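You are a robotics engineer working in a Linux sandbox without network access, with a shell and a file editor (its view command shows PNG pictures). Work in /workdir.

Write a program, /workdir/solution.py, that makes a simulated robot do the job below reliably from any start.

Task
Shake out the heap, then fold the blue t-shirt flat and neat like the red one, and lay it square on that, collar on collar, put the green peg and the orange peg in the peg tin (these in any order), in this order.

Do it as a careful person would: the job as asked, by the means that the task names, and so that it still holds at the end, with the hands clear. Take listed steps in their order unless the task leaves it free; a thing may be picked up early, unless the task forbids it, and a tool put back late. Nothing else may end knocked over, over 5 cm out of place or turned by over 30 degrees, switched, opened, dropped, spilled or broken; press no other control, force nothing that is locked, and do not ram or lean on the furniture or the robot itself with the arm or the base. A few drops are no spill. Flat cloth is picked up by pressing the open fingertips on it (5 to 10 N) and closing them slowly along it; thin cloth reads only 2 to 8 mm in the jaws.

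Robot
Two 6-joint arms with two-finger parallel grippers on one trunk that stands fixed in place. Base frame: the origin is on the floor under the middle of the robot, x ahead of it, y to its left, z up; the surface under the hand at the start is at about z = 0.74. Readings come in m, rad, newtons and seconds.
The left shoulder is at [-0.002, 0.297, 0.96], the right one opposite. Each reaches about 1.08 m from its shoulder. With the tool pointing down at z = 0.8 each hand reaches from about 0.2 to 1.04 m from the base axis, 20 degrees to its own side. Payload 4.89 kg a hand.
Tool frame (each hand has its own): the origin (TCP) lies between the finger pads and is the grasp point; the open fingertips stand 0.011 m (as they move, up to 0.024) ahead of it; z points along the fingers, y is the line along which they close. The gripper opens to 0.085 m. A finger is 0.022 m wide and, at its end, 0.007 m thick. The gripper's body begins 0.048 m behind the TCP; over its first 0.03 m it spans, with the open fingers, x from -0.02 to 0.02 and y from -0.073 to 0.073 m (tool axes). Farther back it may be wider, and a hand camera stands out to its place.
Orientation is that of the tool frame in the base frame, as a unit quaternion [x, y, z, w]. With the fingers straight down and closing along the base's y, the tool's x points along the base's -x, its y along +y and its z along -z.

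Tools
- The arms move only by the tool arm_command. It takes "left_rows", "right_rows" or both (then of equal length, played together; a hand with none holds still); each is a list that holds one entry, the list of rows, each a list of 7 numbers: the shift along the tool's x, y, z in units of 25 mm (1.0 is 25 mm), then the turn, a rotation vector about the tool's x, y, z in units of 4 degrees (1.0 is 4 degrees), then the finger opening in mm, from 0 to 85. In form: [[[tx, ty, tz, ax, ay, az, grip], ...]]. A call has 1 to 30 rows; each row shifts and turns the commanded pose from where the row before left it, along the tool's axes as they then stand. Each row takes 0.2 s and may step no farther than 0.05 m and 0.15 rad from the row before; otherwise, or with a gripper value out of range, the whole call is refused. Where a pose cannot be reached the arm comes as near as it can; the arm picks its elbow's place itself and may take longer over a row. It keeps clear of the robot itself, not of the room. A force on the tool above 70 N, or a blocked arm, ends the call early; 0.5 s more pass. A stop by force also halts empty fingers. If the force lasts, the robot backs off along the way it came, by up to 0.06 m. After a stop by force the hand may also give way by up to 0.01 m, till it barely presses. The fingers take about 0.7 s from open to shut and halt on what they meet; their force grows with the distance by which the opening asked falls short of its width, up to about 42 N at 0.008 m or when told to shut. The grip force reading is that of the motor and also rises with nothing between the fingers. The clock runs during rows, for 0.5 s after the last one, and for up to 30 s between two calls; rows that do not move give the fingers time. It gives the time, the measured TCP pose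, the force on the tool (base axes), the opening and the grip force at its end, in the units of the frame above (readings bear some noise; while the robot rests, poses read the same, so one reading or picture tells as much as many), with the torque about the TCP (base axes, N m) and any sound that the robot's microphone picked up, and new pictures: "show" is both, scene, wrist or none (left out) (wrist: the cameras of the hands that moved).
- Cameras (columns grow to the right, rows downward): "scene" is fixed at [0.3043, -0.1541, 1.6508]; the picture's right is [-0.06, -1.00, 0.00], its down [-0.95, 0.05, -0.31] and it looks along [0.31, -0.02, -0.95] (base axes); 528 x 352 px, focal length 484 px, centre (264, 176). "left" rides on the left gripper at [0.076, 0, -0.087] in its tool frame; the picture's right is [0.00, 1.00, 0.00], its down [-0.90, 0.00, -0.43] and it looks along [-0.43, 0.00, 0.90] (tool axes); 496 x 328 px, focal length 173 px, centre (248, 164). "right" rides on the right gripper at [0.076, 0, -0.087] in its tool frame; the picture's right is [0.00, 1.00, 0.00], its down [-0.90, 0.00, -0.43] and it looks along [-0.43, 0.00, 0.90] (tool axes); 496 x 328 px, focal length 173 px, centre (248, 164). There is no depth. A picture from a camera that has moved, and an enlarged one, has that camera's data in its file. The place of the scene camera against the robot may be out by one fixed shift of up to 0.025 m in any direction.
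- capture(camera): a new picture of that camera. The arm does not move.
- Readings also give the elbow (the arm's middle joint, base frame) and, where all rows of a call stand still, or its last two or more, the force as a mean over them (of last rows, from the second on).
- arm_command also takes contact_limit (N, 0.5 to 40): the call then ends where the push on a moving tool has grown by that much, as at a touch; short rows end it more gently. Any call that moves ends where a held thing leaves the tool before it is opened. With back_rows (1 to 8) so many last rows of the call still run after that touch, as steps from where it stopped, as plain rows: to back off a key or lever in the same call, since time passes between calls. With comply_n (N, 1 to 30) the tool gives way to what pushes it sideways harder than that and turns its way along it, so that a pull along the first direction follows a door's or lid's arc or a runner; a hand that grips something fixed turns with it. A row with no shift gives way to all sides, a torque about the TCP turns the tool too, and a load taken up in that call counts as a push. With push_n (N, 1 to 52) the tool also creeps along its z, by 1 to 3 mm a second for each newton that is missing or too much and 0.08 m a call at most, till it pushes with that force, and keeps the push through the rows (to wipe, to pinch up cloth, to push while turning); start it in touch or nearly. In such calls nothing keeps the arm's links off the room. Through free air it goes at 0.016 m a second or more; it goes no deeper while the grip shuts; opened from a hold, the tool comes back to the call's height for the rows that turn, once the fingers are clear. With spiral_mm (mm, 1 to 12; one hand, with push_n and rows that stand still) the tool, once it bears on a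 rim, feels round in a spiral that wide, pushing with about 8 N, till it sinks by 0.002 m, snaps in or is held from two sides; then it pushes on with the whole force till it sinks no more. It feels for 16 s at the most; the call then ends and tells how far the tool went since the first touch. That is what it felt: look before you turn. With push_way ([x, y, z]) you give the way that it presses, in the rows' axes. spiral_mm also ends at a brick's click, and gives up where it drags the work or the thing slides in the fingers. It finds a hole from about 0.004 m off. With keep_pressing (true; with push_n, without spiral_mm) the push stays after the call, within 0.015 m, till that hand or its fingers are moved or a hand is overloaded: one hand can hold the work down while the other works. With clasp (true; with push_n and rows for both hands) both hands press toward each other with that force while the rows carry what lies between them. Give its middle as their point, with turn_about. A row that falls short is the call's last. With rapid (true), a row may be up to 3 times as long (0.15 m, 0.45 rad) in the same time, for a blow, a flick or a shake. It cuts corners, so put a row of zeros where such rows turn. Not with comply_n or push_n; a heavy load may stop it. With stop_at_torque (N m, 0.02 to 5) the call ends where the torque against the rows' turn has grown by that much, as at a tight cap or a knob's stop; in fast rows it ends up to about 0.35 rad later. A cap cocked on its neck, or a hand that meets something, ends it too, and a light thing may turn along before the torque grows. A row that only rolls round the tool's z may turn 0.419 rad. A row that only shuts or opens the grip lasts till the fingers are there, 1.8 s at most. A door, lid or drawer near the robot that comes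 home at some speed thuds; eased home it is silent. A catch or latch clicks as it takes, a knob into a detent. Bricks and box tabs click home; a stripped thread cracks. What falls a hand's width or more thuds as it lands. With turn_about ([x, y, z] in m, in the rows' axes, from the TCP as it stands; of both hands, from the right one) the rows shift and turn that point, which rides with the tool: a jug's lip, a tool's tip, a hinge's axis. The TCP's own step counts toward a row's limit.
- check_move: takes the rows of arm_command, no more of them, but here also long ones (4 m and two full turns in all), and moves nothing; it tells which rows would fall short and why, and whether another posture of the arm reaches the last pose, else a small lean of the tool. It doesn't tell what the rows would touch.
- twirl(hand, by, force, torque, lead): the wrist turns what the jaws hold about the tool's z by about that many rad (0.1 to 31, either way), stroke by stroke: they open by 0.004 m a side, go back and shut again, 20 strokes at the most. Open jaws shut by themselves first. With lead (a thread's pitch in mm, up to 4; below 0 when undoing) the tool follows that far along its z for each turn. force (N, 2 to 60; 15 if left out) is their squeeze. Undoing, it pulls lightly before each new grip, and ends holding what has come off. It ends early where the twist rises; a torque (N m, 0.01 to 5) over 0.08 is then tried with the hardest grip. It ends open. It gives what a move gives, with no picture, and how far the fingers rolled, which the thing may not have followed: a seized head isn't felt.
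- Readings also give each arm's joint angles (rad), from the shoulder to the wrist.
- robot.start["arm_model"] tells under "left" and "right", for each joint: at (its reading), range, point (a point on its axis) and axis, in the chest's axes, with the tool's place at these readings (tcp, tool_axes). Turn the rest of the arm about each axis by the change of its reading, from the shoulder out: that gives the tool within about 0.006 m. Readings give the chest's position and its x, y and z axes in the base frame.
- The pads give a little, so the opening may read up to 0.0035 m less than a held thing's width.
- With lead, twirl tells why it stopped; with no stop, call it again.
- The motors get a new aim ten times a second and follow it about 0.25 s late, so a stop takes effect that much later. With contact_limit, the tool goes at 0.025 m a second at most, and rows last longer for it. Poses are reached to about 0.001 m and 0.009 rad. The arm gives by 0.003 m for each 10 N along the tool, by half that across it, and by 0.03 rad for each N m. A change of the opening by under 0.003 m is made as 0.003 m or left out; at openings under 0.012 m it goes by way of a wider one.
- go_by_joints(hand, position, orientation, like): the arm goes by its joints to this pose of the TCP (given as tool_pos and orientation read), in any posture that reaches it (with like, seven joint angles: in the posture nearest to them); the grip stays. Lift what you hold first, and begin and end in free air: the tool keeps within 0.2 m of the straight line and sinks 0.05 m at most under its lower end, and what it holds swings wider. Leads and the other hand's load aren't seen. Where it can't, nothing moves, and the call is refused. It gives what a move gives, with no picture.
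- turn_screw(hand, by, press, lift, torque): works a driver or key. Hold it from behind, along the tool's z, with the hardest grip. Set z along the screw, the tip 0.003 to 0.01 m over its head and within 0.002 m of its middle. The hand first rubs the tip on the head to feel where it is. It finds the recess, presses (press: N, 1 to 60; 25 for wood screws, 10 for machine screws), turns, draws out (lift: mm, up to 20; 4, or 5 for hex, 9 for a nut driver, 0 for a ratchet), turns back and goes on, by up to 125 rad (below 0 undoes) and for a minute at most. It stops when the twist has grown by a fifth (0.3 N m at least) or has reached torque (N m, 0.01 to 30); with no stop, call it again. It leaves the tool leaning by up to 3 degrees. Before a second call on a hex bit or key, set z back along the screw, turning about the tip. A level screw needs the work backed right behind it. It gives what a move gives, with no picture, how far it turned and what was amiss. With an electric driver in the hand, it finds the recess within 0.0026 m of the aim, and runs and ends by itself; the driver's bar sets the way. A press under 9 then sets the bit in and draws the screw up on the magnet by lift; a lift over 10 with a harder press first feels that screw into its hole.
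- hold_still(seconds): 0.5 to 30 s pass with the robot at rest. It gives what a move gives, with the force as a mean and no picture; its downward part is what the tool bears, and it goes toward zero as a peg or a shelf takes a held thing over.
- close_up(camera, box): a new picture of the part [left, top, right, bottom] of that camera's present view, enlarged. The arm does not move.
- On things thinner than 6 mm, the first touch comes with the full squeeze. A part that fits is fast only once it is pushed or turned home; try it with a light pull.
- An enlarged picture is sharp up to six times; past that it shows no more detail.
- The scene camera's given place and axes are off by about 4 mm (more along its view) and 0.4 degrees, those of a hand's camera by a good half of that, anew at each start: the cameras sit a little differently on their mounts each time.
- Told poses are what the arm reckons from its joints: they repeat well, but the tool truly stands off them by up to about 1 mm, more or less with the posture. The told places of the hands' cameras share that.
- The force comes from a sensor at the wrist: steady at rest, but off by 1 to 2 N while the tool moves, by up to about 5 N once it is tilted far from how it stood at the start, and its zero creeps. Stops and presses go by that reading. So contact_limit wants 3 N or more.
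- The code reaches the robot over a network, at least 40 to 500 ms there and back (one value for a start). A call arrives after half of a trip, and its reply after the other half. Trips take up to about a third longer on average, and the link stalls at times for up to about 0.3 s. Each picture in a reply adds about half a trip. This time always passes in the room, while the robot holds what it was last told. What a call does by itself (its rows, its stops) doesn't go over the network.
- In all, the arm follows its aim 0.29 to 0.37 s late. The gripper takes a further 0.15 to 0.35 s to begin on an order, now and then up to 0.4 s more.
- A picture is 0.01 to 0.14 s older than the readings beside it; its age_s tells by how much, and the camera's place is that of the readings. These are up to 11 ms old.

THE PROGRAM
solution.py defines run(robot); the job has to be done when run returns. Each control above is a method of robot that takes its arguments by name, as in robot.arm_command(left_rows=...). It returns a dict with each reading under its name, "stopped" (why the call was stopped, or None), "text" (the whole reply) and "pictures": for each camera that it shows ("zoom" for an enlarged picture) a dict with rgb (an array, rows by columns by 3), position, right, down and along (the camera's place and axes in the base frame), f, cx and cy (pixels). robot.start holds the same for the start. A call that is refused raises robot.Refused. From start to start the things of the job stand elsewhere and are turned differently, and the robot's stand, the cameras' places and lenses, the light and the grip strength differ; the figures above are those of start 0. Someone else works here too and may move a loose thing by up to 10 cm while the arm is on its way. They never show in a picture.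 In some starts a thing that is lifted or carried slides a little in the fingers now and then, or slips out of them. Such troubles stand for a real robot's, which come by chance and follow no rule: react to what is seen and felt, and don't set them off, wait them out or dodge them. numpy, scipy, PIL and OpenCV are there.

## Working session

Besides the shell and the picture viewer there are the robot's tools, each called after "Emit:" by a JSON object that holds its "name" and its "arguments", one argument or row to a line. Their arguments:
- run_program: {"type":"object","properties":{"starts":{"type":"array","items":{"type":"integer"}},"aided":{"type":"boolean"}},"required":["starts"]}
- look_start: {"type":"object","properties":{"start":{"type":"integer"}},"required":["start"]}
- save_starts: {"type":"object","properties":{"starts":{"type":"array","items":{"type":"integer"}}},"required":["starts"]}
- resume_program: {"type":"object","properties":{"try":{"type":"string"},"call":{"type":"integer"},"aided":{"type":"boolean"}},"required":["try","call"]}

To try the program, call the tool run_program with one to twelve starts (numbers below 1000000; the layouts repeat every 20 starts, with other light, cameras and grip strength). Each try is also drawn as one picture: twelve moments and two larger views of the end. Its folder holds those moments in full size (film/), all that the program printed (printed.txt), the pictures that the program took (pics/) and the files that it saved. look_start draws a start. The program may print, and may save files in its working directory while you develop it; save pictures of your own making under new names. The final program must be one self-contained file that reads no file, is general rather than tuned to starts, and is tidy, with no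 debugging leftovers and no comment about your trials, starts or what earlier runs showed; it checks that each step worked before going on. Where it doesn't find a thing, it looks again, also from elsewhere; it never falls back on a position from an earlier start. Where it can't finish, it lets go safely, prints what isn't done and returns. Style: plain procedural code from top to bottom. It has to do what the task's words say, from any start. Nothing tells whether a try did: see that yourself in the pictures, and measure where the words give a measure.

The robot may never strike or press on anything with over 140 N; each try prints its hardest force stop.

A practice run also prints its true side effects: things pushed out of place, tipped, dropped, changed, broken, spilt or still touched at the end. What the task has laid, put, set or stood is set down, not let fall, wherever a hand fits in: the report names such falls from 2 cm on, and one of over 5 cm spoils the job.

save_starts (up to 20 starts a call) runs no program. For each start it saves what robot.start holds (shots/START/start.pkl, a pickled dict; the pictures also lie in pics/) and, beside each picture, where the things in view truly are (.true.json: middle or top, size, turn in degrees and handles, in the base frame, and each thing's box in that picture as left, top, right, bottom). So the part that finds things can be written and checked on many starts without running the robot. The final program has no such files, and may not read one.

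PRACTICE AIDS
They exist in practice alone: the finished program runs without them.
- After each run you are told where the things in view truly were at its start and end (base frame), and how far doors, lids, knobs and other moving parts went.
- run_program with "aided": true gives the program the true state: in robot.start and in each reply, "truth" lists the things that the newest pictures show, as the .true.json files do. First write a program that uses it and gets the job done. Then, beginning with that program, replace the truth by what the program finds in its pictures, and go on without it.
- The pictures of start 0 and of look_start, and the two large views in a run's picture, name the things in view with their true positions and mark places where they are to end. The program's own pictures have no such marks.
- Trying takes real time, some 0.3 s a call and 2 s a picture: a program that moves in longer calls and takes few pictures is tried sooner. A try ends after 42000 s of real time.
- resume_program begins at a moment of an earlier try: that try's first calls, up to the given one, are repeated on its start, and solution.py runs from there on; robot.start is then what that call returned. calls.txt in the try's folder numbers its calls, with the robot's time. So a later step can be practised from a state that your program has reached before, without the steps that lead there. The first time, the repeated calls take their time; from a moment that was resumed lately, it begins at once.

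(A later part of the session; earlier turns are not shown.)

```bash
cd /workdir; cat solution.py | head -700
```

```text
"""Shake out and fold the blue t-shirt, stack it on the red one, put both pegs in their tin.

Lengths are in metres, angles in degrees, finger gaps in millimetres. A hand's place is
that of its shut fingertips. Headings are measured from the base's x towards its y.
"""
import cv2
import numpy as np
from scipy.spatial.transform import Rotation

TABLE = 0.74
PILE_TOP = TABLE + 0.042
TIN_RIM = TABLE + 0.035
TIN_SIZE = (0.1, 0.06)
FINGER = 0.024
UP = np.array([0.0, 0.0, 1.0])
ARM_BASE = {"left": np.array([0.06, 0.42]), "right": np.array([0.06, -0.42])}
SIDE = {"left": 1, "right": -1}

SHIRT_LENGTH = 0.43
SHIRT_HALF_WIDTH = 0.152
GRIP_ACROSS = 0.062
COLLAR_DRIFT = 1

state = {}


class Failure(Exception):
    """A step did not work."""


# ---------------------------------------------------------------- geometry

def unit(heading):
    return np.array([np.cos(np.radians(heading)), np.sin(np.radians(heading))])


def heading_of(vector):
    return np.degrees(np.arctan2(vector[1], vector[0]))


def wrap(angle, low=-180, period=360):
    return (angle - low) % period + low


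def at(point, z):
    return np.array([point[0], point[1], z])


def to_frame(frame, points):
    """Base coordinates as (along, across) in a frame, which is (origin, heading)."""
    origin, heading = frame
    return (np.asarray(points) - origin) @ np.array([unit(heading), unit(heading + 90)]).T


def from_frame(frame, along, across):
    origin, heading = frame
    return origin + along * unit(heading) + across * unit(heading + 90)


def lean(tilt, towards):
    """The turn that swings downward fingers by tilt towards a heading."""
    return Rotation.from_rotvec(np.radians(tilt) * at(unit(towards - 90), 0))


def down(yaw=0, tilt=0, towards=0):
    """Fingers down; they close at right angles to the heading yaw."""
    return lean(tilt, towards) * Rotation.from_euler("z", yaw, degrees=True) * Rotation.from_quat([0, 1, 0, 0])


def lean_and_yaw(orientation):
    """An orientation as three numbers (rad) that can be blended."""
    z = orientation.apply(UP)
    axis = np.cross(-UP, z)
    axis *= np.arccos(np.clip(-z[2], -1, 1)) / max(np.linalg.norm(axis), 1e-9)
    upright = Rotation.from_rotvec(-axis) * orientation
    return np.array([axis[0], axis[1], np.radians(heading_of(upright.apply([-1, 0, 0])))])


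def out_of_reach(hand, point, orientation):
    """By how much the wrist would be too far from, and too near to, the arm's base."""
    z = orientation.apply(UP)
    wrist = point - 0.266 * z
    far = np.linalg.norm(wrist[:2] - ARM_BASE[hand]) - 0.105 - np.sqrt(max(0.795**2 - (wrist[2] - 0.96)**2, 0))
    near = 0.285 - np.linalg.norm((point - 0.289 * z)[:2] - ARM_BASE[hand])
    return far, near


def reachable(hand, point, orientation, level=False):
    """The orientation, leant as little as brings the point in reach; level: far out, keep the fingertips level."""
    far, near = out_of_reach(hand, point, orientation)
    if max(far, near) <= 0:
        return orientation
    way = (point[:2] - ARM_BASE[hand]) * (1 if far > 0 else -1)
    if level and far > 0:
        across = orientation.apply([1, 0, 0])[:2]
        way = across * np.sign(across @ way)
    for tilt in range(1, 56):
        leant = lean(tilt, heading_of(way)) * orientation
        if max(out_of_reach(hand, point, leant)) <= 0:
            break
    return leant


def finger_setback(gap):
    """How far the open fingertips stand behind the shut ones."""
    swing = gap / 114.3 - 0.094
    return 0.05715 * (0.9956 - np.sqrt(1 - swing**2))


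# ---------------------------------------------------------------- moving

def orientation_of(hand):
    return Rotation.from_quat(state["reply"][hand + "_orientation"])


def place_of(hand):
    return np.array(state["reply"][hand + "_tool_pos"]) + orientation_of(hand).apply(FINGER * UP)


def opening_of(hand):
    return state["reply"][hand + "_opening"] * 1000


def rows_for(hand, poses):
    orientation = orientation_of(hand)
    centre = place_of(hand) - orientation.apply(FINGER * UP)
    rows = []
    for point, turned, gap in poses:
        target = point - turned.apply(FINGER * UP)
        shift = orientation.inv().apply(target - centre) / 0.025
        turn = np.degrees((orientation.inv() * turned).as_rotvec()) / 4
        rows.append([float(number) for number in (*shift, *turn, gap)])
        centre, orientation = target, turned
    return rows


def play(paths, **options):
    """Run one row for each (point, orientation, gap) of each hand. True if a touch ended it."""
    count = len(next(iter(paths.values())))
    for part in np.array_split(np.arange(count), int(np.ceil(count / 30))):
        rows = {hand + "_rows": [rows_for(hand, [path[i] for i in part])] for hand, path in paths.items()}
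        try:
            state["reply"] = state["robot"].arm_command(**rows, **options)
        except state["robot"].Refused as refusal:
            raise Failure(f"a move was refused: {refusal}")
        for hand, path in paths.items():
            state["gap"][hand] = path[part[-1]][2]
        if state["reply"]["stopped"]:
            if "contact_limit" in options:
                return True
            raise Failure(f"a move was stopped: {state['reply']['stopped']}")
        short = max(np.linalg.norm(place_of(hand) - path[part[-1]][0]) for hand, path in paths.items())
        if short > 0.02 and "push_n" not in options:
            raise Failure("an arm fell short of its goal")
    return False


def blend(hand, start, end, count):
    """Count poses on the straight way from one pose to the next."""
    first, last = lean_and_yaw(start[1]), lean_and_yaw(end[1])
    poses = []
    for share in np.arange(1, count + 1) / count:
        point = start[0] + (end[0] - start[0]) * share
        angles = first + (last - first) * share
        orientation = Rotation.from_rotvec(at(angles, 0)) * down(np.degrees(angles[2]))
        poses.append((point, reachable(hand, point, orientation), end[2]))
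    return poses


def move(goals, step=0.045, **options):
    """Take the hands together through their waypoints: (point[, orientation[, gap]])."""
    last = {hand: (place_of(hand), orientation_of(hand), state["gap"][hand]) for hand in goals}
    paths = {hand: [] for hand in goals}
    for waypoints in zip(*goals.values()):
        ends = {}
        for hand, waypoint in zip(goals, waypoints):
            point, orientation, gap = (*waypoint, *last[hand][len(waypoint):])
            point = np.array(point, float)
            ends[hand] = (point, reachable(hand, point, orientation), gap)
        count = max(int(np.linalg.norm(ends[hand][0] - last[hand][0]) / step) + 1 for hand in goals)
        while True:
            leg = {hand: blend(hand, last[hand], ends[hand], count) for hand in goals}
            turn = max((a[1].inv() * b[1]).magnitude()
                       for hand in goals for a, b in zip([last[hand]] + leg[hand], leg[hand]))
            if turn < 0.13 or count > 60:
                break
            count += 1 + count // 6
        for hand in goals:
            paths[hand] += leg[hand]
        last = ends
    return play(paths, **options)


def staying(hand, gaps):
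    """Poses that only work the fingers; the faint sway keeps each row to its 0.2 s."""
    point, orientation = place_of(hand), orientation_of(hand)
    return [(point + orientation.apply([0.0004 * (i % 2 == 0), 0, 0]), orientation, gap) for i, gap in enumerate(gaps)]


def pair(middle, z, span, line, yaw, splay=(15, 10)):
    """Waypoints for both hands, the left one span from the right along the heading line."""
    return {hand: (at(middle + SIDE[hand] * span / 2 * unit(line), z), down(yaw, tilt, line + 90 + 90 * SIDE[hand]))
            for hand, tilt in zip(SIDE, splay)}


def move_pair(pairs, **options):
    return move({hand: [waypoint[hand] for waypoint in pairs] for hand in SIDE}, **options)


# ---------------------------------------------------------------- seeing

def project(picture, points):
    offset = np.asarray(points, float) - picture["position"]
    depth = offset @ picture["along"]
    return np.stack([picture["cx"] + picture["f"] * (offset @ picture["right"]) / depth,
                     picture["cy"] + picture["f"] * (offset @ picture["down"]) / depth], -1)


def top_view(picture, centre, size, z, cell):
    """The picture as a map of the plane at height z, with log colour ratios for each cell."""
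    axes = [c + cell * np.arange(int(s / 2 / cell), -int(s / 2 / cell) - 1, -1) for c, s in zip(centre, size)]
    xy = np.stack(np.meshgrid(*axes, indexing="ij"), -1)
    pixels = (project(picture, np.dstack([xy, np.full(xy.shape[:2], z)])) - 0.5).astype(np.float32)
    image = np.ascontiguousarray(picture["rgb"], np.float32)
    rgb = cv2.remap(image, pixels[..., 0], pixels[..., 1], cv2.INTER_LINEAR, borderMode=cv2.BORDER_REPLICATE)
    seen = ((pixels >= 0) & (pixels <= np.array(image.shape[1::-1]) - 1)).all(-1)
    seen[[0, -1]] = seen[:, [0, -1]] = False
    red, green, blue = np.log(rgb + 4).transpose(2, 0, 1)
    return {"xy": xy, "cell": cell, "seen": seen, "rgb": rgb,
            "warm": red - blue, "red": red - green, "yellow": green - blue}


def photograph(centre, size, z, height, left_place):
    """An enlarged picture of a patch, taken by the right hand from above, the left hand out of the way."""
    orientation = down(0, 10, 180)
    point = at(centre, z + height) - orientation.apply([0.076, 0, -0.087 - FINGER])
    move({"right": [(point, orientation, 85)], "left": [(*left_place, 36)]}, show="wrist")
    corners = [at(centre + np.multiply(size, (a, b)) / 2, z) for a in (-1, 1) for b in (-1, 1)]
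    pixels = project(state["reply"]["pictures"]["right"], corners)
    full = np.array(state["reply"]["pictures"]["right"]["rgb"].shape[1::-1])
    box = full * min(1, (np.ptp(pixels, axis=0) / full).max())
    low = np.clip((pixels.min(0) + pixels.max(0) - box) / 2, 0, full - box)
    reply = state["robot"].close_up(camera="right", box=[int(round(p)) for p in (*low, *(low + box))])
    return reply["pictures"]["zoom"]


def look(centre, size, z, height, cell=0.002):
    centre = np.array(centre, float)
    aside = (np.array([max(centre[0], 0.5), min(centre[1] + 0.5, 0.45), 1.02]), down(0))
    return top_view(photograph(centre, size, z, height, aside), centre, size, z, cell)


def disc(view, radius):
    width = 2 * max(1, round(radius / view["cell"])) + 1
    return cv2.getStructuringElement(cv2.MORPH_ELLIPSE, (width, width))


def grown(view, mask, radius):
    return cv2.dilate(mask.astype(np.uint8), disc(view, radius)) > 0


def shrunk(view, mask, radius):
    return cv2.erode(mask.astype(np.uint8), disc(view, radius)) > 0


def opened(view, mask, radius):
    return grown(view, shrunk(view, mask & view["seen"], radius), radius)


def closed(view, mask, radius):
    return shrunk(view, grown(view, mask, radius), radius)


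def filled(mask):
    contours, _ = cv2.findContours(mask.astype(np.uint8), cv2.RETR_EXTERNAL, cv2.CHAIN_APPROX_NONE)
    return cv2.drawContours(np.zeros(mask.shape, np.uint8), contours, -1, 1, -1) > 0


def blobs(mask):
    """The largest connected patches of a mask, the largest first."""
    count, labels, stats, _ = cv2.connectedComponentsWithStats(mask.astype(np.uint8), connectivity=4)
    return [labels == i for i in sorted(range(1, count), key=lambda i: -stats[i, cv2.CC_STAT_AREA])[:12]]


def in_full_view(view, patch):
    return view["seen"][grown(view, patch, 0.003)].all()


def within(view, low, high):
    return ((view["xy"] >= low) & (view["xy"] <= high)).all(-1)


def box_around(points):
    """Middle, length, width and heading of the smallest rectangle around the points."""
    corners = cv2.boxPoints(cv2.minAreaRect((points * 1000).astype(np.float32))).astype(float) / 1000
    short, long = sorted([corners[1] - corners[0], corners[2] - corners[1]], key=np.linalg.norm)
    return {"middle": corners.mean(0), "length": np.linalg.norm(long), "width": np.linalg.norm(short),
            "heading": wrap(heading_of(long), -90, 180)}


def edges(local, stations):
    """The left and the right edge of points in a frame, at stations along it."""
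    bands = [local[abs(local[:, 0] - station) < 0.005, 1] for station in stations]
    if min(len(band) for band in bands) == 0:
        raise Failure("the cloth is not where it should lie")
    return np.array([band.max() for band in bands]), np.array([band.min() for band in bands])


def centred(frame, points, stations):
    """The frame, shifted sideways and turned to run midway between the two edges."""
    middles = np.mean(edges(to_frame(frame, points), stations), axis=0)
    first, second = np.triu_indices(len(stations), 1)
    slope = np.median((middles[second] - middles[first]) / (stations[second] - stations[first]))
    return from_frame(frame, 0, np.median(middles - slope * stations)), frame[1] + np.degrees(np.arctan(slope))


def find_mat(view):
    """The mat is the plain rectangle around a blue heap."""
    for heap in blobs(opened(view, view["warm"] < -0.25, 0.004))[:3]:
        ring = grown(view, filled(heap), 0.07) & ~grown(view, filled(heap), 0.03)
        warm, red = np.median(view["warm"][ring]), np.median(view["red"][ring])
        patches = blobs(opened(view, (abs(view["warm"] - warm) < 0.22) & (abs(view["red"] - red) < 0.1), 0.008))
        if warm - np.median(view["warm"][heap]) < 0.85 or not patches:
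            continue
        mask = filled(max(patches, key=lambda patch: (patch & ring).sum()))
        x = np.where(mask, view["xy"][..., 0], np.nan)[:, mask.sum(0) > 0.6 * mask.sum(0).max()]
        y = np.where(mask, view["xy"][..., 1], np.nan)[mask.sum(1) > 0.6 * mask.sum(1).max()]
        low = np.array([np.median(np.nanmin(x, 0)), np.median(np.nanmin(y, 1))])
        high = np.array([np.median(np.nanmax(x, 0)), np.percentile(np.nanmax(y, 1), 70)])
        if (high - low > 0.45).all() and (high - low < 0.62).all():
            return {"low": low, "high": high, "middle": (low + high) / 2, "warm": warm, "red": red}
    return None


def find_cloth(view, mat):
    """The points that the blue t-shirt covers on and around the mat, and those of its white print."""
    blue = opened(view, (view["warm"] < mat["warm"] - 0.85) & within(view, mat["low"] - 0.05, mat["high"] + 0.05), 0.002)
    pale = (view["warm"] < mat["warm"] - 0.35) & within(view, mat["low"] + 0.008, mat["high"] - 0.008)
    patches = blobs(opened(view, blue | (pale & grown(view, blue, 0.016)), 0.002))
    if not blue.any() or not patches:
        raise Failure("the blue t-shirt is not to be seen")
    mask = filled(max(patches, key=lambda patch: (patch & blue).sum()))
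    white = opened(view, shrunk(view, mask, 0.006) & pale & ~blue, 0.002)
    return view["xy"][mask], view["xy"][white]


def far_ends(points, trailing):
    """Two places to lift the cloth by, the left one first.

    One is its outermost part towards the heading trailing (what hung lowest is a corner), else an end
    of its longest diameter. The other is as far from that as the hands can work side by side.
< truncated lines 352-389 >
...shows some of the print too, but less of it."""
    local = to_frame(frame, white)
    along = local[abs(local[:, 1]) < 0.05, 0]
    return len(along) > 200 and np.ptp(np.percentile(along, [3, 97])) > 0.061


def find_back(points, white, hem):
    """The frame from collar to hem, if the shirt lies on its front with its hem away from the robot."""
    if abs(hem[1]) > 12 or len(white) > 100 or to_frame(hem, points)[:, 0].min() > 0.11 - SHIRT_LENGTH:
        return None
    frame = centred(hem, points, np.arange(-0.2, -0.025, 0.015))
    local = to_frame(frame, points)
    top = local[:, 0].min()
    neck = from_frame(frame, top, np.clip(local[local[:, 0] < top + 0.035, 1].mean() / 2, -0.012, 0.012))
    return neck, heading_of(frame[0] - neck)


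def lies_flat(frame, points):
    local = to_frame(frame, points)
    if local[:, 0].max() < SHIRT_LENGTH - 0.025 or abs(local[local[:, 0] < 0.035, 1].mean()) > 0.022:
        return False
    left, right = edges(local, np.arange(0.08, 0.4, 0.02))
    return min(left.min(), -right.max()) > SHIRT_HALF_WIDTH - 0.02


def is_strip(frame, points, width):
    """Whether the shirt lies at full length with both sides folded in."""
    local = to_frame(frame, points)
    if np.ptp(local[:, 0]) < SHIRT_LENGTH - 0.012:
        return False
    left, right = edges(local, local[:, 0].min() + np.arange(0.045, 0.39, 0.01))
    return abs(left - right - width).max() < 0.024


def sleeve_tip(frame, points, side):
    """The outermost point of a sleeve, as (along, outward)."""
    local = to_frame(frame, points) * [1, side]
    local = local[local[:, 0] < 0.21]
    return local[np.argmax(local @ [-0.15, 1])]


def hem_corner(frame, points, side):
    """A corner of the hem, as (along, outward)."""
    local = to_frame(frame, points) * [1, side]
    local = local[local[:, 0] > 0.28]
    return local[np.argmax(local @ [0.6, 1])]


def inside_edge(frame, points, across, inset):
    """The point that lies inset inside the cloth's edge at the frame's low end."""
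    _, low = edges(to_frame(frame, points)[:, ::-1], [across])
    return from_frame(frame, low[0] + inset, across)


def measure_bundle(frame, points, white):
    """The frame on the middle of the bundle's fold, pointing to its collar, its size and what sticks out."""
    if len(white) < 2000:
        raise Failure("its front does not lie on top")
    stations = to_frame(frame, points)[:, 0].min() + np.arange(0.03, 0.17, 0.01)
    frame = centred(frame, points, stations)
    local, stripes = to_frame(frame, points), to_frame(frame, white)[:, 1]
    left, right = edges(local, stations)
    across = np.arange(-0.06, 0.061, 0.01)
    slope, fold = np.polyfit(across, edges(local[:, ::-1], across)[1], 1)
    width = np.median(left - right)
    # The stripes show how wide the top layer is; find_cloth leaves out their outermost 6 mm.
    beside_top = max(local[:, 1].max() - stripes.max(), stripes.min() - local[:, 1].min()) - 0.006
    return {"frame": (from_frame(frame, fold, 0), frame[1] - np.degrees(slope) / 2), "width": width,
            "length": local[:, 0].max() - fold, "askew": np.degrees(slope),
            "excess": max(abs(local[:, 1]).max() - width / 2, beside_top)}


def red_cloth(view):
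    return view["seen"] & (view["red"] > 0.62) & (view["yellow"] < 0.25 * view["warm"])


def find_pile(view):
    """The frame on the middle of the red t-shirt, pointing to its collar, and its size."""
    red = closed(view, red_cloth(view), 0.013)
    red &= grown(view, opened(view, red, 0.02), 0.008)
    for patch in blobs(opened(view, red, 0.003))[:2]:
        points = view["xy"][patch]
        box = box_around(points)
        if 0.18 < box["length"] < 0.26 and 0.15 < box["width"] < 0.21 and in_full_view(view, patch):
            stations = np.arange(-0.06, 0.061, 0.01)
            frame = centred((box["middle"], box["heading"]), points, stations)
            local = to_frame(frame, points)
            left, right = edges(local, stations)
            collar, fold = local[:, 0].max(), np.median(edges(local[:, ::-1], stations)[1])
            return {"frame": (from_frame(frame, (collar + fold) / 2, 0), frame[1]), "length": collar - fold,
                    "width": np.median(left - right), "right": points[:, 1].min()}
    return None


def find_stacked(view, mat, pile):
    """The frame on the collar of the blue t-shirt on the pile, and whether it lies neat and square on the red one."""
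    patches = blobs(opened(view, closed(view, view["warm"] < mat["warm"] - 0.85, 0.012), 0.004))
    if not patches:
        return None
    points = view["xy"][patches[0]]
    on_pile = to_frame(pile["frame"], points)
    stations = on_pile[:, 0].max() - np.arange(0.04, 0.18, 0.01)
    frame = centred(pile["frame"], points, stations)
    local = to_frame(frame, points)
    left, right = edges(local, stations)
    square = (abs(on_pile[:, 0].max() - pile["length"] / 2) < 0.025
              and abs(on_pile[:, 1]).max() - pile["width"] / 2 < 0.033
              and abs(local[:, 1]).max() - np.median(left - right) / 2 < 0.017
              and opened(view, red_cloth(view), 0.003).sum() * view["cell"]**2 < 0.004)
    return (from_frame(frame, local[:, 0].max(), 0), frame[1]), square


def peg_colour(view, colour, mat):
    if colour == "green":
        mask = (view["red"] < mat["red"] - 0.42) & (view["yellow"] > 0.1)
    else:
        hue = view["yellow"] / np.maximum(view["warm"], 0.1)
        mask = (view["red"] > mat["red"] + 0.13) & (hue > 0.27) & (hue < 0.53)
    return opened(view, mask, 0.001)


def find_peg(view, colour, mat, tin):
    """The box around a peg, and whether it lies in the tin."""
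    mask = peg_colour(view, colour, mat)
    inside = (abs(to_frame((tin["middle"], tin["heading"]), view["xy"])) < [tin["length"] / 2, tin["width"] / 2]).all(-1)
    for patch in blobs(closed(view, mask & ~inside, 0.003)):
        points = view["xy"][patch]
        box = box_around(points)
        if 0.058 < box["length"] < 0.088 and 0.009 < box["width"] < 0.028 and in_full_view(view, patch):
            axis = np.linalg.svd(points - points.mean(0), full_matrices=False)[2][0]
            return {**box, "heading": wrap(heading_of(axis), -80, 180), "in_tin": False}
    if (mask & inside).sum() * view["cell"]**2 > 0.0002:
        return {"in_tin": True}
    return None


def find_tin(view, mat):
    """The box around the tin's rim. Shadows blur its yellow, so the best of several outlines is taken."""
    misfit, best = 0.025, None
    for margin in np.arange(0.15, 0.7, 0.05):
        mask = (view["yellow"] > mat["warm"] - mat["red"] + margin) & (view["red"] < 0.55 * view["yellow"])
        for patch in blobs(opened(view, filled(closed(view, mask & view["seen"], 0.002)), 0.006))[:4]:
            box = box_around(view["xy"][patch])
            empty = 1 - patch.sum() * view["cell"]**2 / max(box["length"] * box["width"], 1e-6)
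            error = abs(box["length"] - TIN_SIZE[0]) + abs(box["width"] - TIN_SIZE[1]) + 0.1 * abs(empty)
            if error < misfit and in_full_view(view, patch):
                misfit, best = error, box
    return best


# ---------------------------------------------------------------- handling cloth

def holds_cloth(hands):
    return all(1.2 < opening_of(hand) < 30 for hand in hands)


def check_hold(hands):
    if not holds_cloth(hands):
        raise Failure("the cloth slipped out of the fingers")


def release(ways, gap=30):
    """Open the fingers, then lift each hand off by its shift."""
    paths = {}
    for hand, way in ways.items():
        points = [place_of(hand) + np.multiply(way, share) for share in (0.2, 0.55, 1)]
        paths[hand] = staying(hand, [gap] * 5) + [(p, reachable(hand, p, orientation_of(hand)), gap) for p in points]
    play(paths)


def let_go(place, height=0.0):
    """After a mishap: set down around place whatever the hands still hold, and lift them clear."""
    shut = [hand for hand in SIDE if state["gap"][hand] < 15]
    holding = [hand for hand in shut if opening_of(hand) > 1.2] or shut
    try:
        if holding and max(place_of(hand)[2] for hand in holding) > TABLE + 0.03:
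            shift = place - np.mean([place_of(hand)[:2] for hand in holding], axis=0)
            height = max(height, *(place_of(hand)[2] for hand in shut))
            move({hand: [(at(place_of(hand)[:2] + share * shift, height),) for share in (0, 1)] for hand in shut})
            move({hand: [(at(place_of(hand), min(height, TABLE + 0.06)),)] for hand in holding})
            move({hand: [(at(place_of(hand), TABLE + 0.012),)] for hand in holding}, contact_limit=6)
    except Failure as failure:
        print(f"While setting down, {failure}.")
    try:
        release({hand: 0.08 * UP * (place_of(hand)[2] < 0.95) for hand in SIDE}, 36)
    except Failure as failure:
        print(f"While letting go, {failure}.")


def pinch(grips, gap=36, thickness=0.003, clearance=0.07):
    """Press the open fingertips on the cloth at each (point, orientation) and shut them slowly."""
    goals = {}
    for hand, (point, orientation) in grips.items():
        orientation = reachable(hand, at(point, TABLE), orientation, level=True)
        slant = 0.011 * abs(orientation.apply([1, 0, 0])[2]) + gap / 2000 * abs(orientation.apply([0, 1, 0])[2])
        touch = at(point, TABLE + thickness + 0.003 + slant) + orientation.apply(finger_setback(gap) * UP)
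        goals[hand] = [(touch + clearance * UP, orientation, gap), (touch + 0.008 * UP,), (touch,)]
    move(goals)
    gaps = [gap] * 3 + list(np.linspace(gap, 0, 7)[1:]) + [0]
    play({hand: [(place_of(hand), orientation_of(hand), g) for g in gaps] for hand in grips}, push_n=7)
    if holds_cloth(grips):
        return True
    release({hand: 0.07 * UP for hand in grips}, gap)
    return False


def pinch_edge(frame, points, places, inset, orientations, thickness=0.003):
    """Pinch the edge at the frame's low end, each hand at its place across it; farther in if that fails."""
    for extra in (0, 0.007, 0.014):
        grips = {hand: (inside_edge(frame, points, places[hand], inset + extra), orientations[hand]) for hand in places}
        if pinch(grips, thickness=thickness):
            return
    raise Failure("the edge of the cloth could not be gripped")


def shake():
    """Flick the hanging shirt down and up."""
    shifts = [0.1 * UP * share for share in (-1, -1, 0, 0, -1, -1, 0, 0)]
    play({hand: [(place_of(hand) + shift, orientation_of(hand), 0) for shift in shifts] for hand in SIDE}, rapid=True)
    check_hold(SIDE)


def turn_over(targets, rise, tilt, end_height):
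    """Carry the pinched cloth over in an arch to each hand's target, leaning the hand along the way."""
    count = max(7, int(max(np.linalg.norm(target - place_of(hand)[:2]) for hand, target in targets.items()) / 0.027))
    goals = {}
    for hand, target in targets.items():
        start = place_of(hand)
        way = at(target, TABLE + end_height) - start
        goals[hand] = [(start + way * (1 - np.cos(np.pi * share)) / 2 + rise * np.sin(np.pi * share) * UP,
                        lean(tilt[hand] * share, heading_of(-way)) * orientation_of(hand), 0)
                       for share in np.arange(1, count + 1) / count]
    move(goals, step=0.048)


def grip_across(hand, heading, tilt, splay):
    """Fingers that close along the heading, lean towards it by tilt and towards the other hand by splay."""
    return lean(tilt, heading) * down(heading + 90, splay, heading - 90 * SIDE[hand])


def hand_span():
    return np.linalg.norm(place_of("left") - place_of("right"))


def look_at_cloth(mat):
    return find_cloth(look(mat["middle"], (0.54, 0.62), TABLE + 0.005, 0.51), mat)


# ---------------------------------------------------------------- spreading the shirt

def front_shows(mat, middle):
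    """Whether the scene camera sees the printed side on top of the shirt that the hands have laid."""
    picture = state["robot"].capture(camera="scene")["pictures"]["scene"]
    _, white = find_cloth(top_view(picture, mat["middle"], (0.54, 0.62), TABLE + 0.005, 0.002), mat)
    return front_is_up((middle, 0), white)


def shake_out(mat, ends):
    """Lift the shirt by two ends, stretch and shake it, and lay it on its front. Gives the heading of its free end."""
    x, y = mat["middle"] + [0, 0.02]
    line = heading_of(ends[0] - ends[1])
    yaw = max(line, 90) - 180
    grips = {"left": (ends[0], down(yaw, 12, yaw)), "right": (ends[1], down(yaw, 12, yaw + 180))}
    if not pinch(grips, 40, 0.005, 0.12):
        raise Failure("the t-shirt could not be gripped")
    span, splay = hand_span(), (25, 25)
    wider = max(span, min(span + 0.04, 0.25))
    move_pair([pair((x, y), 0.98, wider, (line + 90) / 2, (yaw - 90) / 2, splay),
               pair((x + 0.05, y), 1.11, max(span, 0.25), 90, -90, splay)])
    taut = move_pair([pair((x + 0.05, y), 1.11, max(span, 0.385), 90, -90, splay)], contact_limit=5)
    span = min(hand_span() - 0.015 * taut, 0.39)
    shake()
    for way, heading in ((-1, 0), (1, 180)):
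        move_pair([pair((x - way * 0.2, y), 1.0, span, 90, -90, splay),
                   pair((x + way * 0.02, y), 0.78, span, 90, -90, (15, 25)),
                   pair((x + way * 0.12, y), 0.763, span, 90, -90, (15, 25))])
        if way == 1 or not front_shows(mat, np.array([x, y])):
            break
        move_pair([pair((x - 0.1, y), 0.95, span, 90, -90, splay), pair((x - 0.16, y), 1.1, span, 90, -90, splay)])
    release({"left": (0, 0.02, 0.08), "right": (0, -0.02, 0.08)})
    return heading


def hang_by_hem(mat, hem, points, front_up, neck):
    """Lift the shirt by its hem and lay it on its front, the hem away from the robot.

    Where that takes half a turn, the hem is laid to the left first. Gives the heading of the hem.
    """
    middle, heading = hem
    turn = wrap(180 * front_up - heading)
    half_way = abs(turn) > 110
    if half_way:
        turn = -wrap(heading + 90, 0, 180)
    line = (0 if half_way else 90) - turn
    yaw = line if line < 135 else line - 180
    inward = (middle, heading + 180)
    across = np.sign(unit(line) @ unit(heading - 90)) * 0.125
    grips = pair(middle, TABLE, 0, line, yaw)
    pinch_edge(inward, points, {hand: SIDE[hand] * across for hand in SIDE}, 0.017, {hand: grips[hand][1] for hand in SIDE})
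    span = hand_span()

    def hands(point, z, share=1.0):
        return pair(point, z, span, line + share * turn, yaw + share * turn)

    if half_way:
        x, y = min(mat["middle"][0], 0.52), neck[1]
        move_pair([hands((middle + (x, y)) / 2, 0.93, 0.2), hands((x, y), 1.2 if front_up else 1.08, 0.75),
                   hands((x, y), 0.95), hands((x, y + 0.09), 0.8), hands((x, y + 0.15), TABLE + 0.012)])
        release({hand: (0, 0.01, 0.08) for hand in SIDE})
        return 90
    move_pair([hands((middle + (mat["middle"][0], neck[1])) / 2, 0.93, 0.45), hands(neck + [0.07, 0], 1.22)])
    shake()
```

```bash
cd /workdir; sed -n 350,392p solution.py; echo ......; sed -n 698,1018p solution.py
```

```text
    One is its outermost part towards the heading trailing (what hung lowest is a corner), else an end
    of its longest diameter. The other is as far from that as the hands can work side by side.
    """
    hull = cv2.convexHull(points.astype(np.float32))[:, 0]
    farthest = np.linalg.norm(hull[:, None] - hull[None], axis=2).max(1)
    first = hull[np.argmax(farthest if trailing is None else hull @ unit(trailing) + 0.5 * farthest)]
    ahead, aside = abs(points - first).T
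    second = points[np.argmax(np.hypot(ahead, aside) * (ahead < 1.2 * aside))]
    ends = [points[np.linalg.norm(points - end, axis=1) < 0.038].mean(0) for end in (first, second)]
    return sorted(ends, key=lambda end: -end[1])


def find_hem(points, white, heading):
    """The frame on the middle of a straight hem that faces about this heading."""
    for _ in range(2):
        local = to_frame((np.zeros(2), heading), points)
        near = local[:, 0] > local[:, 0].max() - 0.07
        corners = [points[near][np.argmax(local[near] @ [2, side])] for side in (1, -1)]
        heading = heading_of(corners[0] - corners[1]) - 90
    if not 0.22 < np.linalg.norm(corners[0] - corners[1]) < 0.34:
        return None
    frame = ((corners[0] + corners[1]) / 2, heading)
    across = np.arange(-0.1, 0.101, 0.02)
    rim, _ = edges(to_frame(frame, points)[:, ::-1], across)
    slope, offset = np.polyfit(across, rim, 1)
    frame = (from_frame(frame, offset, 0), wrap(heading - np.degrees(slope), -135))
    local = to_frame(frame, points)
    if abs(rim - offset - slope * across).max() > 0.009 or local[:, 0].max() > 0.025 or local[:, 0].min() > -0.12:
        return None
    left, right = edges(local, np.arange(-0.025, -0.101, -0.015))
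    middle = (left[0] + right[0]) / 2
    if left[0] - right[0] > 0.345 or min(left[1:].min() - middle, middle - right[1:].max()) < SHIRT_HALF_WIDTH - 0.025:
        return None
    if (to_frame(frame, white)[:, 0] > -0.09).sum() > 100:
        return None
    return from_frame(frame, 0, middle), frame[1]


def front_is_up(frame, white):
    """A collar that has flopped over the back shows some of the print too, but less of it."""
    local = to_frame(frame, white)
    along = local[abs(local[:, 1]) < 0.05, 0]
    return len(along) > 200 and np.ptp(np.percentile(along, [3, 97])) > 0.061
......
        return 90
    move_pair([hands((middle + (mat["middle"][0], neck[1])) / 2, 0.93, 0.45), hands(neck + [0.07, 0], 1.22)])
    shake()
    move_pair([hands(neck - [0.03, 0], 1.147), hands(neck + [0.31, 0], 0.807), hands(neck + [0.402, 0], TABLE + 0.012)])
    release({hand: (0.01, 0, 0.08) for hand in SIDE})
    return 0


def hang_by_shoulders(frame, points, neck):
    """Lift the shirt by its shoulders, shake it and lay it out from the hem towards the robot, the collar at neck."""
    splay, yaw = (15, 5), frame[1] + 90
    # Grips farther out or deeper in would leave so much collar free that it tucks itself under.
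    places = {hand: side * min(0.155, sleeve_tip(frame, points, side)[1] - 0.03) for hand, side in SIDE.items()}
    orientations = {hand: waypoint[1] for hand, waypoint in pair(neck, TABLE, 0, yaw, yaw, splay).items()}
    pinch_edge(frame, points, places, 0.014, orientations)
    drop, offset = to_frame(frame, [place_of(hand)[:2] for hand in SIDE]).mean(0)
    span, hang = hand_span() + 0.004, SHIRT_LENGTH - drop

    def hands(along, z):
        return pair(neck + [along, offset], TABLE + z, span, 90, 90, splay)

    move_pair([hands(0.17, 0.24), hands(0.38, hang + 0.11)])
    shake()
    move_pair([hands(SHIRT_LENGTH - 0.005, hang + 0.025), hands(drop + 0.06, 0.08), hands(drop - 0.008, 0.012)])
    release({hand: 0.08 * UP for hand in SIDE})


def spread(mat, neck):
    """Work the shirt until it lies flat on its front, sleeves out, the collar at neck. Gives its frame and points."""
    hung_by, heading, sleeves_out = None, 0, False
    for attempt in range(18):
        points, white = look_at_cloth(mat)
        try:
            hem = next(filter(None, (find_hem(points, white, guess) for guess in (heading, 0, 180, 90))), None)
            frame = hem and find_back(points, white, hem)
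            if frame and sleeves_out and lies_flat(frame, points):
                return frame, points
            if frame and hung_by != "shoulders":
                hang_by_shoulders(frame, points, neck)
                hung_by, heading, sleeves_out = "shoulders", 0, True
            elif hem and (hung_by != "hem" or heading != 0 or front_is_up(hem, white)):
                hung_by, heading = "hem", hang_by_hem(mat, hem, points, front_is_up(hem, white), neck - [0.01, 0])
            else:
                trailing = hung_by and heading + 180 * (hung_by == "hem")
                hung_by, heading = "ends", shake_out(mat, far_ends(points, trailing))
        except Failure as failure:
            print(f"While spreading the t-shirt, {failure}.")
            let_go(mat["middle"])
            hung_by, heading = "ends", 137 * attempt
    raise Failure("the t-shirt would not lie flat")


# ---------------------------------------------------------------- folding

def fold_in(frame, side, grip, target, end_height):
    """Take the cloth at grip and lay it at target, both as (along, outward) on one side of the frame."""
    start, end = (from_frame(frame, along, side * outward) for along, outward in (grip, target))
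    try:
        if pinch({"right": (start, down(frame[1]))}):
            turn_over({"right": end}, 0.35 * np.linalg.norm(end - start), {"right": 28}, end_height)
            release({"right": at(-0.03 * side * unit(frame[1] + 90), 0.07)})
    except Failure as failure:
        print(f"While folding a side in, {failure}.")
        let_go(place_of("right")[:2])


def fold_sleeve(frame, points, side, half):
    """The first sleeve draws its crease inward; the second comes to lie on the first."""
    local = to_frame(frame, points) * [1, side]
    along = np.median(local[np.linalg.norm(local - sleeve_tip(frame, points, side), axis=1) < 0.035, 0])
    outward = local[abs(local[:, 0] - along) < 0.008, 1].max() - 0.017
    slack, end_height = (np.clip((outward - 0.19) / 3, 0.004, 0.011), 0.014) if side == 1 else (0.004, 0.02)
    fold_in(frame, side, (along, outward), (min(along, 0.125) - 0.005, 2 * (half + slack) - outward), end_height)


def fold_hem_corner(frame, points, side, half, length):
    local = to_frame(frame, points) * [1, side]
    distance = np.linalg.norm(local - hem_corner(frame, points, side) + [0.022, 0.015], axis=1)
    grip = local[distance < distance.min() + 0.018].mean(0)
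    fold_in(frame, side, grip, (length - 0.024, 2 * (half - 0.003) - (SHIRT_HALF_WIDTH - 0.017)), 0.014)


def fold_sides(mat, frame, points, width):
    """Fold both sides in, sleeve and hem corner in turn, to leave a strip of this width. Gives its frame and points."""
    length = np.percentile(to_frame(frame, points)[:, 0], 99.5)
    body, stations = np.arange(0.23, 0.39, 0.02), np.arange(0.05, min(length - 0.03, 0.4), 0.01)
    right_edge = np.median(edges(to_frame(frame, points), body)[1])
    half = width / 2
    for side in (1, -1):
        for _ in range(6):
            left, right = edges(to_frame(frame, points), stations)
            edge, excess = (left, left - half) if side == 1 else (-right, left - right - width)
            worst = excess.argmax()
            if excess[worst] < 0.015:
                break
            if excess[stations < 0.19].max() > 0.04:
                fold_sleeve(frame, points, side, half)
            elif np.interp(hem_corner(frame, points, side)[0], stations, excess) > 0.021:
                fold_hem_corner(frame, points, side, half, length)
            else:
                grip = np.array([stations[worst], edge[worst] - 0.014])
                fold_in(frame, side, grip, grip - [0, 1.7 * excess[worst]], 0.016)
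            points, _ = look_at_cloth(mat)
        else:
            raise Failure("a side would not stay folded")
        if side == 1:
            drift = np.clip(np.median(edges(to_frame(frame, points), body)[1]) - right_edge, -0.015, 0.015)
            half = np.clip(width - (np.median(left) - drift), half - 0.003, half + 0.003)
            frame = (from_frame(frame, 0, drift), frame[1])
    return centred(frame, points, stations), points


def fold_in_half(frame, points):
    """Take the strip by its shoulders and lay them over the hem. Gives the frame where the bundle should lie."""
    length = np.percentile(to_frame(frame, points)[:, 0], 99.5)
    left, right = edges(to_frame(frame, points), [0.045])
    places = {"left": max(left[0] - 0.02, 0.06), "right": min(right[0] + 0.02, -0.06)}
    orientations = {"left": grip_across("left", frame[1], 0, 20), "right": grip_across("right", frame[1], 0, 4)}
    pinch_edge(frame, points, places, 0.02, orientations, 0.007)
    drop = np.mean(to_frame(frame, [place_of(hand)[:2] for hand in SIDE])[:, 0])
    back = max(0.015, from_frame(frame, length, 0)[0] - 0.73)
    move({hand: [(place_of(hand) + at(-back * unit(frame[1]), 0.04),)] for hand in SIDE}, step=0.02)
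    targets = {hand: from_frame(frame, length - back - drop + 0.03, places[hand]) for hand in SIDE}
    turn_over(targets, 0.115, {"left": 0, "right": 3}, 0.02)
    check_hold(SIDE)
    release({hand: at(0.015 * unit(frame[1]), 0.07) for hand in SIDE})
    return from_frame(frame, length - back - 0.1, 0), frame[1]


# ---------------------------------------------------------------- carrying the folded shirt

def room_at(fold):
    """The splay of the hands and the greatest tilt at a fold that keep the left wrist off its base."""
    point = at(from_frame(fold, -0.01, GRIP_ACROSS), PILE_TOP)
    for tilt, left in ((22, 15), (22, 10), (15, 5), (10, 0), (5, -5), (0, -5), (0, -10)):
        if out_of_reach("left", point, grip_across("left", fold[1], tilt, left))[1] <= 0:
            break
    return {"left": left, "right": 32 - left}, tilt


def scoop(fold, floor):
    """Slide one finger of each hand under the bundle's fold and shut the other on top of it."""
    splay, tilt = room_at(fold)
    gaps = np.linspace(60, 0, 9)
    approach, closing = {}, {}
    for hand, side in SIDE.items():
        orientation = reachable(hand, at(from_frame(fold, -0.012, side * GRIP_ACROSS), floor),
                                grip_across(hand, fold[1], tilt, splay[hand]))
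        jaw = orientation.apply([0, 1, 0])
        jaw *= np.sign(jaw[:2] @ unit(fold[1]))
        z = floor + 0.0015 + 0.007 * jaw[2] + 0.011 * abs(orientation.apply([1, 0, 0])[2])
        points = [at(from_frame(fold, 0.018 - 0.03 * gap / 60, side * GRIP_ACROSS), z) + jaw * max(gap, 12) / 2000
                  + orientation.apply(finger_setback(max(gap, 12)) * UP) for gap in gaps]
        approach[hand] = [(points[0] + 0.08 * UP, orientation, 60), (points[0] + 0.01 * UP,), (points[0],)]
        closing[hand] = [(point, orientation, gap) for point, gap in zip(points[1:], gaps[1:])]
        closing[hand] += [(points[-1] + 0.001 * i * UP, orientation, 0) for i in range(1, 5)]
    move(approach)
    play(closing)
    if not holds_cloth(SIDE):
        raise Failure("the folded t-shirt could not be gripped")


def carry(source, source_floor, target, target_floor, length):
    """Lift the bundle by its fold, touch its collar down at the new place and lay it back from there."""
    scoop(source, source_floor)
    held = to_frame(source, [place_of(hand)[:2] for hand in SIDE])[:, 1]
    hang = length - 0.015

    def hands(fold, along, z, share, like=source):
        return {hand: (at(from_frame(fold, along, across), z),
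                       grip_across(hand, fold[1], share * room_at(fold)[1], room_at(like)[0][hand]))
                for hand, across in zip(SIDE, held)}

    move_pair([hands(source, 0.1, source_floor + 0.135, 0.5), hands(source, 0.12, PILE_TOP + hang + 0.035, 0)], step=0.035)
    check_hold(SIDE)
    # The wrists keep their splay until the collar rests, or the hanging bundle would swing askew.
    move_pair([hands(target, hang + 0.012, PILE_TOP + hang + 0.03, 0)], step=0.03)
    move_pair([hands(target, hang + 0.004, target_floor + hang - 0.02, 0),
               hands(target, 0.145, target_floor + 0.12, 0.5),
               hands(target, 0.07, target_floor + 0.045, 1, target),
               hands(target, 0.029, target_floor + 0.014, 1, target)], step=0.03)
    check_hold(SIDE)
    back = at(-unit(target[1]), 0)
    paths = {}
    for hand in SIDE:
        shifts = [((0.02 * back + 0.014 * UP) * share, 50 * share) for share in np.linspace(0.2, 1, 5)]
        shifts += [(0.021 * back + z * UP, 50) for z in (0.015, 0.022, 0.045, 0.08)]
        paths[hand] = [(place_of(hand) + shift, reachable(hand, place_of(hand) + shift, orientation_of(hand)), gap)
                       for shift, gap in shifts]
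    play(paths)
    move({hand: [(place_of(hand) + [0.05, 0.03 * SIDE[hand], 0.08],)] for hand in SIDE})


# ---------------------------------------------------------------- the job

def search(find, name, centre, size, z, height, cell):
    """Look for a thing around a place, and again from higher up and from either side."""
    for shift, widen in ((0, 1), (0, 1.3), (0.1, 1.3), (-0.1, 1.3)):
        found = find(look(np.add(centre, (0, shift)), np.multiply(size, widen), z, min(height * widen, 0.6), cell))
        if found is not None:
            return found
    raise Failure(f"{name} is not to be seen")


def locate_pile(centre):
    return search(find_pile, "the red t-shirt", centre, (0.36, 0.4), PILE_TOP - 0.007, 0.36, 0.0015)


def locate_bundle(mat, frame):
    return measure_bundle(frame, *find_cloth(look(frame[0], (0.38, 0.36), TABLE + 0.018, 0.44, 0.0015), mat))


def is_neat(bundle, pile):
    return (-0.008 < bundle["length"] - pile["length"] < 0.032 and -0.014 < bundle["width"] - pile["width"] < 0.022
            and bundle["excess"] < 0.015 and abs(bundle["askew"]) < 7)


def fold_shirt(mat, pile):
    """Shake the shirt out and fold it to the size of the red one. Gives the frame where the bundle lies."""
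    neck = np.array([max(0.3, mat["low"][0] - 0.01), min(mat["middle"][1] + 0.045, pile["right"] - 0.265)])
    width = pile["width"] - 0.003
    frame, points = fold_sides(mat, *spread(mat, neck), width)
    for _ in range(3):
        try:
            return fold_in_half(frame, points)
        except Failure as failure:
            print(f"While folding the t-shirt in half, {failure}.")
            let_go(from_frame(frame, 0.04, 0))
        points, _ = look_at_cloth(mat)
        if not is_strip(frame, points, width):
            break
        frame = centred(frame, points, np.arange(0.08, 0.37, 0.01))
    raise Failure("it could not be folded in half")


def stack_shirt(mat, bundle, pile, take_back):
    """Lay the bundle on the red t-shirt, collar on collar. True if it lies well; if not, it may be taken back."""
    length = bundle["length"]
    fold = (from_frame(pile["frame"], -length / 2, 0), pile["frame"][1] - COLLAR_DRIFT)
    carry(bundle["frame"], TABLE, fold, PILE_TOP, length)
    collar, square = search(lambda view: find_stacked(view, mat, pile), "the folded t-shirt",
                            pile["frame"][0], (0.36, 0.4), PILE_TOP + 0.012, 0.42, 0.0015)
    if take_back and not square:
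        print("The t-shirt lies badly on the pile; it goes back to the mat.")
        carry((from_frame(collar, 0.006 - length, 0), collar[1]), PILE_TOP, bundle["frame"], TABLE, length)
    return square


def do_shirt(mat):
    pile, folded_at = locate_pile(mat["middle"] + [-0.11, 0.4]), None
    for tries_left in reversed(range(6)):
        try:
            frame, folded_at = folded_at or fold_shirt(mat, pile), None
            pile = locate_pile(pile["frame"][0])
            bundle = locate_bundle(mat, frame)
            if not is_neat(bundle, pile):
                raise Failure("it does not lie neatly folded")
            folded_at = frame
            if stack_shirt(mat, bundle, pile, take_back=tries_left > 1):
                return
            if tries_left <= 1:
                break
        except Failure as failure:
            print(f"While working on the t-shirt, {failure}.")
            let_go(mat["middle"], 1.12)
    raise Failure("it does not lie neat and square on the red one")


def lift_peg_into(tin, peg, side, shift):
    """Grip the peg, shift from its middle, and set it down along the tin on one side of its middle line."""
    grip = at(peg["middle"] + shift * unit(peg["heading"]), TABLE + 0.008)
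    move({"right": [(grip + 0.09 * UP, down(peg["heading"]), 34), (grip + 0.04 * UP,)]})
    if move({"right": [(grip,)]}, contact_limit=5) and place_of("right")[2] > TABLE + 0.011:
        raise Failure("the fingers met something above the table")
    play({"right": staying("right", [13] * 6)})
    if not 14 < opening_of("right") < 19:
        raise Failure("the fingers missed the peg")
    heading = wrap(tin["heading"], -80, 180)
    spot = from_frame((tin["middle"], heading), shift, side * 0.0085)
    move({"right": [(at(grip, TIN_RIM + 0.02),), (at((spot[0], grip[1]), TIN_RIM + 0.02),),
                    (at(spot, TIN_RIM + 0.02), down(heading, 8, heading + 90 * side))]})
    move({"right": [(at(spot, TABLE + 0.015),)]}, contact_limit=4)
    if place_of("right")[2] > TIN_RIM - 0.002:
        raise Failure("the peg met the rim")
    play({"right": staying("right", [22] * 5)})
    move({"right": [(at(spot, TIN_RIM + 0.05),)]}, step=0.025)


def put_peg(mat, colour, side):
    around, size = mat["middle"] + [0.08, 0.39], (0.26, 0.36)
    for shift in (0, 0, 0.007, -0.007, 0, None):
        tin = search(lambda view: find_tin(view, mat), "the peg tin", around, size, TIN_RIM, 0.28, 0.001)
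        peg = search(lambda view: find_peg(view, colour, mat, tin), f"the {colour} peg",
                     around, size, TABLE + 0.012, 0.3, 0.001)
        if peg["in_tin"]:
            return
        if shift is None:
            raise Failure(f"the {colour} peg would not go into the tin")
        try:
            lift_peg_into(tin, peg, side, shift)
        except Failure as failure:
            print(f"While moving the {colour} peg, {failure}.")
            let_go(peg["middle"], TIN_RIM + 0.02)


def run(robot):
    state.update(robot=robot, reply=robot.start, gap={hand: 85 for hand in SIDE})
    try:
        mat = search(find_mat, "the heap on its mat", (0.52, -0.37), (0.8, 0.92), TABLE, 0.57, 0.003)
    except Failure as failure:
        print(f"Nothing is done: {failure}.")
        return
    for task, step, arguments in (("folding and stacking the blue t-shirt", do_shirt, ()),
                                  ("putting the green peg in the tin", put_peg, ("green", -1)),
                                  ("putting the orange peg in the tin", put_peg, ("orange", 1))):
        try:
            step(mat, *arguments)
            print(f"Done: {task}.")
        except Failure as failure:
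            print(f"Not done: {task}, since {failure}.")
            let_go(mat["middle"])
```

```bash
cd /workdir; cat runs/022_start380/printed.txt | head -80; ls runs/022_start380 runs/022_start380/film; echo; cat runs/022_start390/printed.txt | head -40
```

```text
While working on the t-shirt, it does not lie neatly folded.
While spreading the t-shirt, a move was stopped: stopped in row 10 (left hand): the held thing left the tool; the commanded pose is now the measured one.
While spreading the t-shirt, a move was stopped: stopped in row 5 (right hand): the held thing left the tool; the commanded pose is now the measured one.
While spreading the t-shirt, the cloth slipped out of the fingers.
While spreading the t-shirt, a move was stopped: stopped in row 6 (left hand): the arm was blocked (upper arm on something outside); the commanded pose is now the measured one.
While spreading the t-shirt, a move was stopped: stopped in row 20 (left hand): the arm was blocked (forearm on something outside); the commanded pose is now the measured one.
While spreading the t-shirt, a move was stopped: stopped in row 20 (left hand): the arm was blocked (upper arm on something outside); the commanded pose is now the measured one.
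While spreading the t-shirt, a move was stopped: stopped in row 5 (left hand): the arm was blocked (upper arm on something outside); the commanded pose is now the measured one.
While letting go, a move was stopped: stopped in row 1 (left hand): the arm was blocked (upper arm on something outside); the commanded pose is now the measured one.
While spreading the t-shirt, a move was stopped: stopped in row 8 (left hand): the arm was blocked (upper arm on something outside); the commanded pose is now the measured one.
While spreading the t-shirt, a move was stopped: stopped in row 19 (left hand): the arm was blocked (upper arm on something outside); the commanded pose is now the measured one.
While working on the t-shirt, the t-shirt would not lie flat.
While working on the t-shirt, the t-shirt would not lie flat.
While spreading the t-shirt, a move was stopped: stopped in row 6 (left hand): the arm was blocked (upper arm on something outside); the commanded pose is now the measured one.
While spreading the t-shirt, a move was stopped: stopped in row 6 (left hand): the arm was blocked (upper arm on something outside); the commanded pose is now the measured one.
Done: folding and stacking the blue t-shirt.
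Done: putting the green peg in the tin.
Done: putting the orange peg in the tin.
runs/022_start380:
calls.txt
film
film.png
pics
printed.txt
solution.py

runs/022_start380/film:
00_0s.png
01_81s.png
02_204s.png
03_420s.png
04_671s.png
05_844s.png
06_981s.png
07_1178s.png
08_1371s.png
09_1546s.png
10_1753s.png
11_2000s.png

While working on the t-shirt, a side would not stay folded.
While working on the t-shirt, the t-shirt would not lie flat.
Done: folding and stacking the blue t-shirt.
Done: putting the green peg in the tin.
Done: putting the orange peg in the tin.
```

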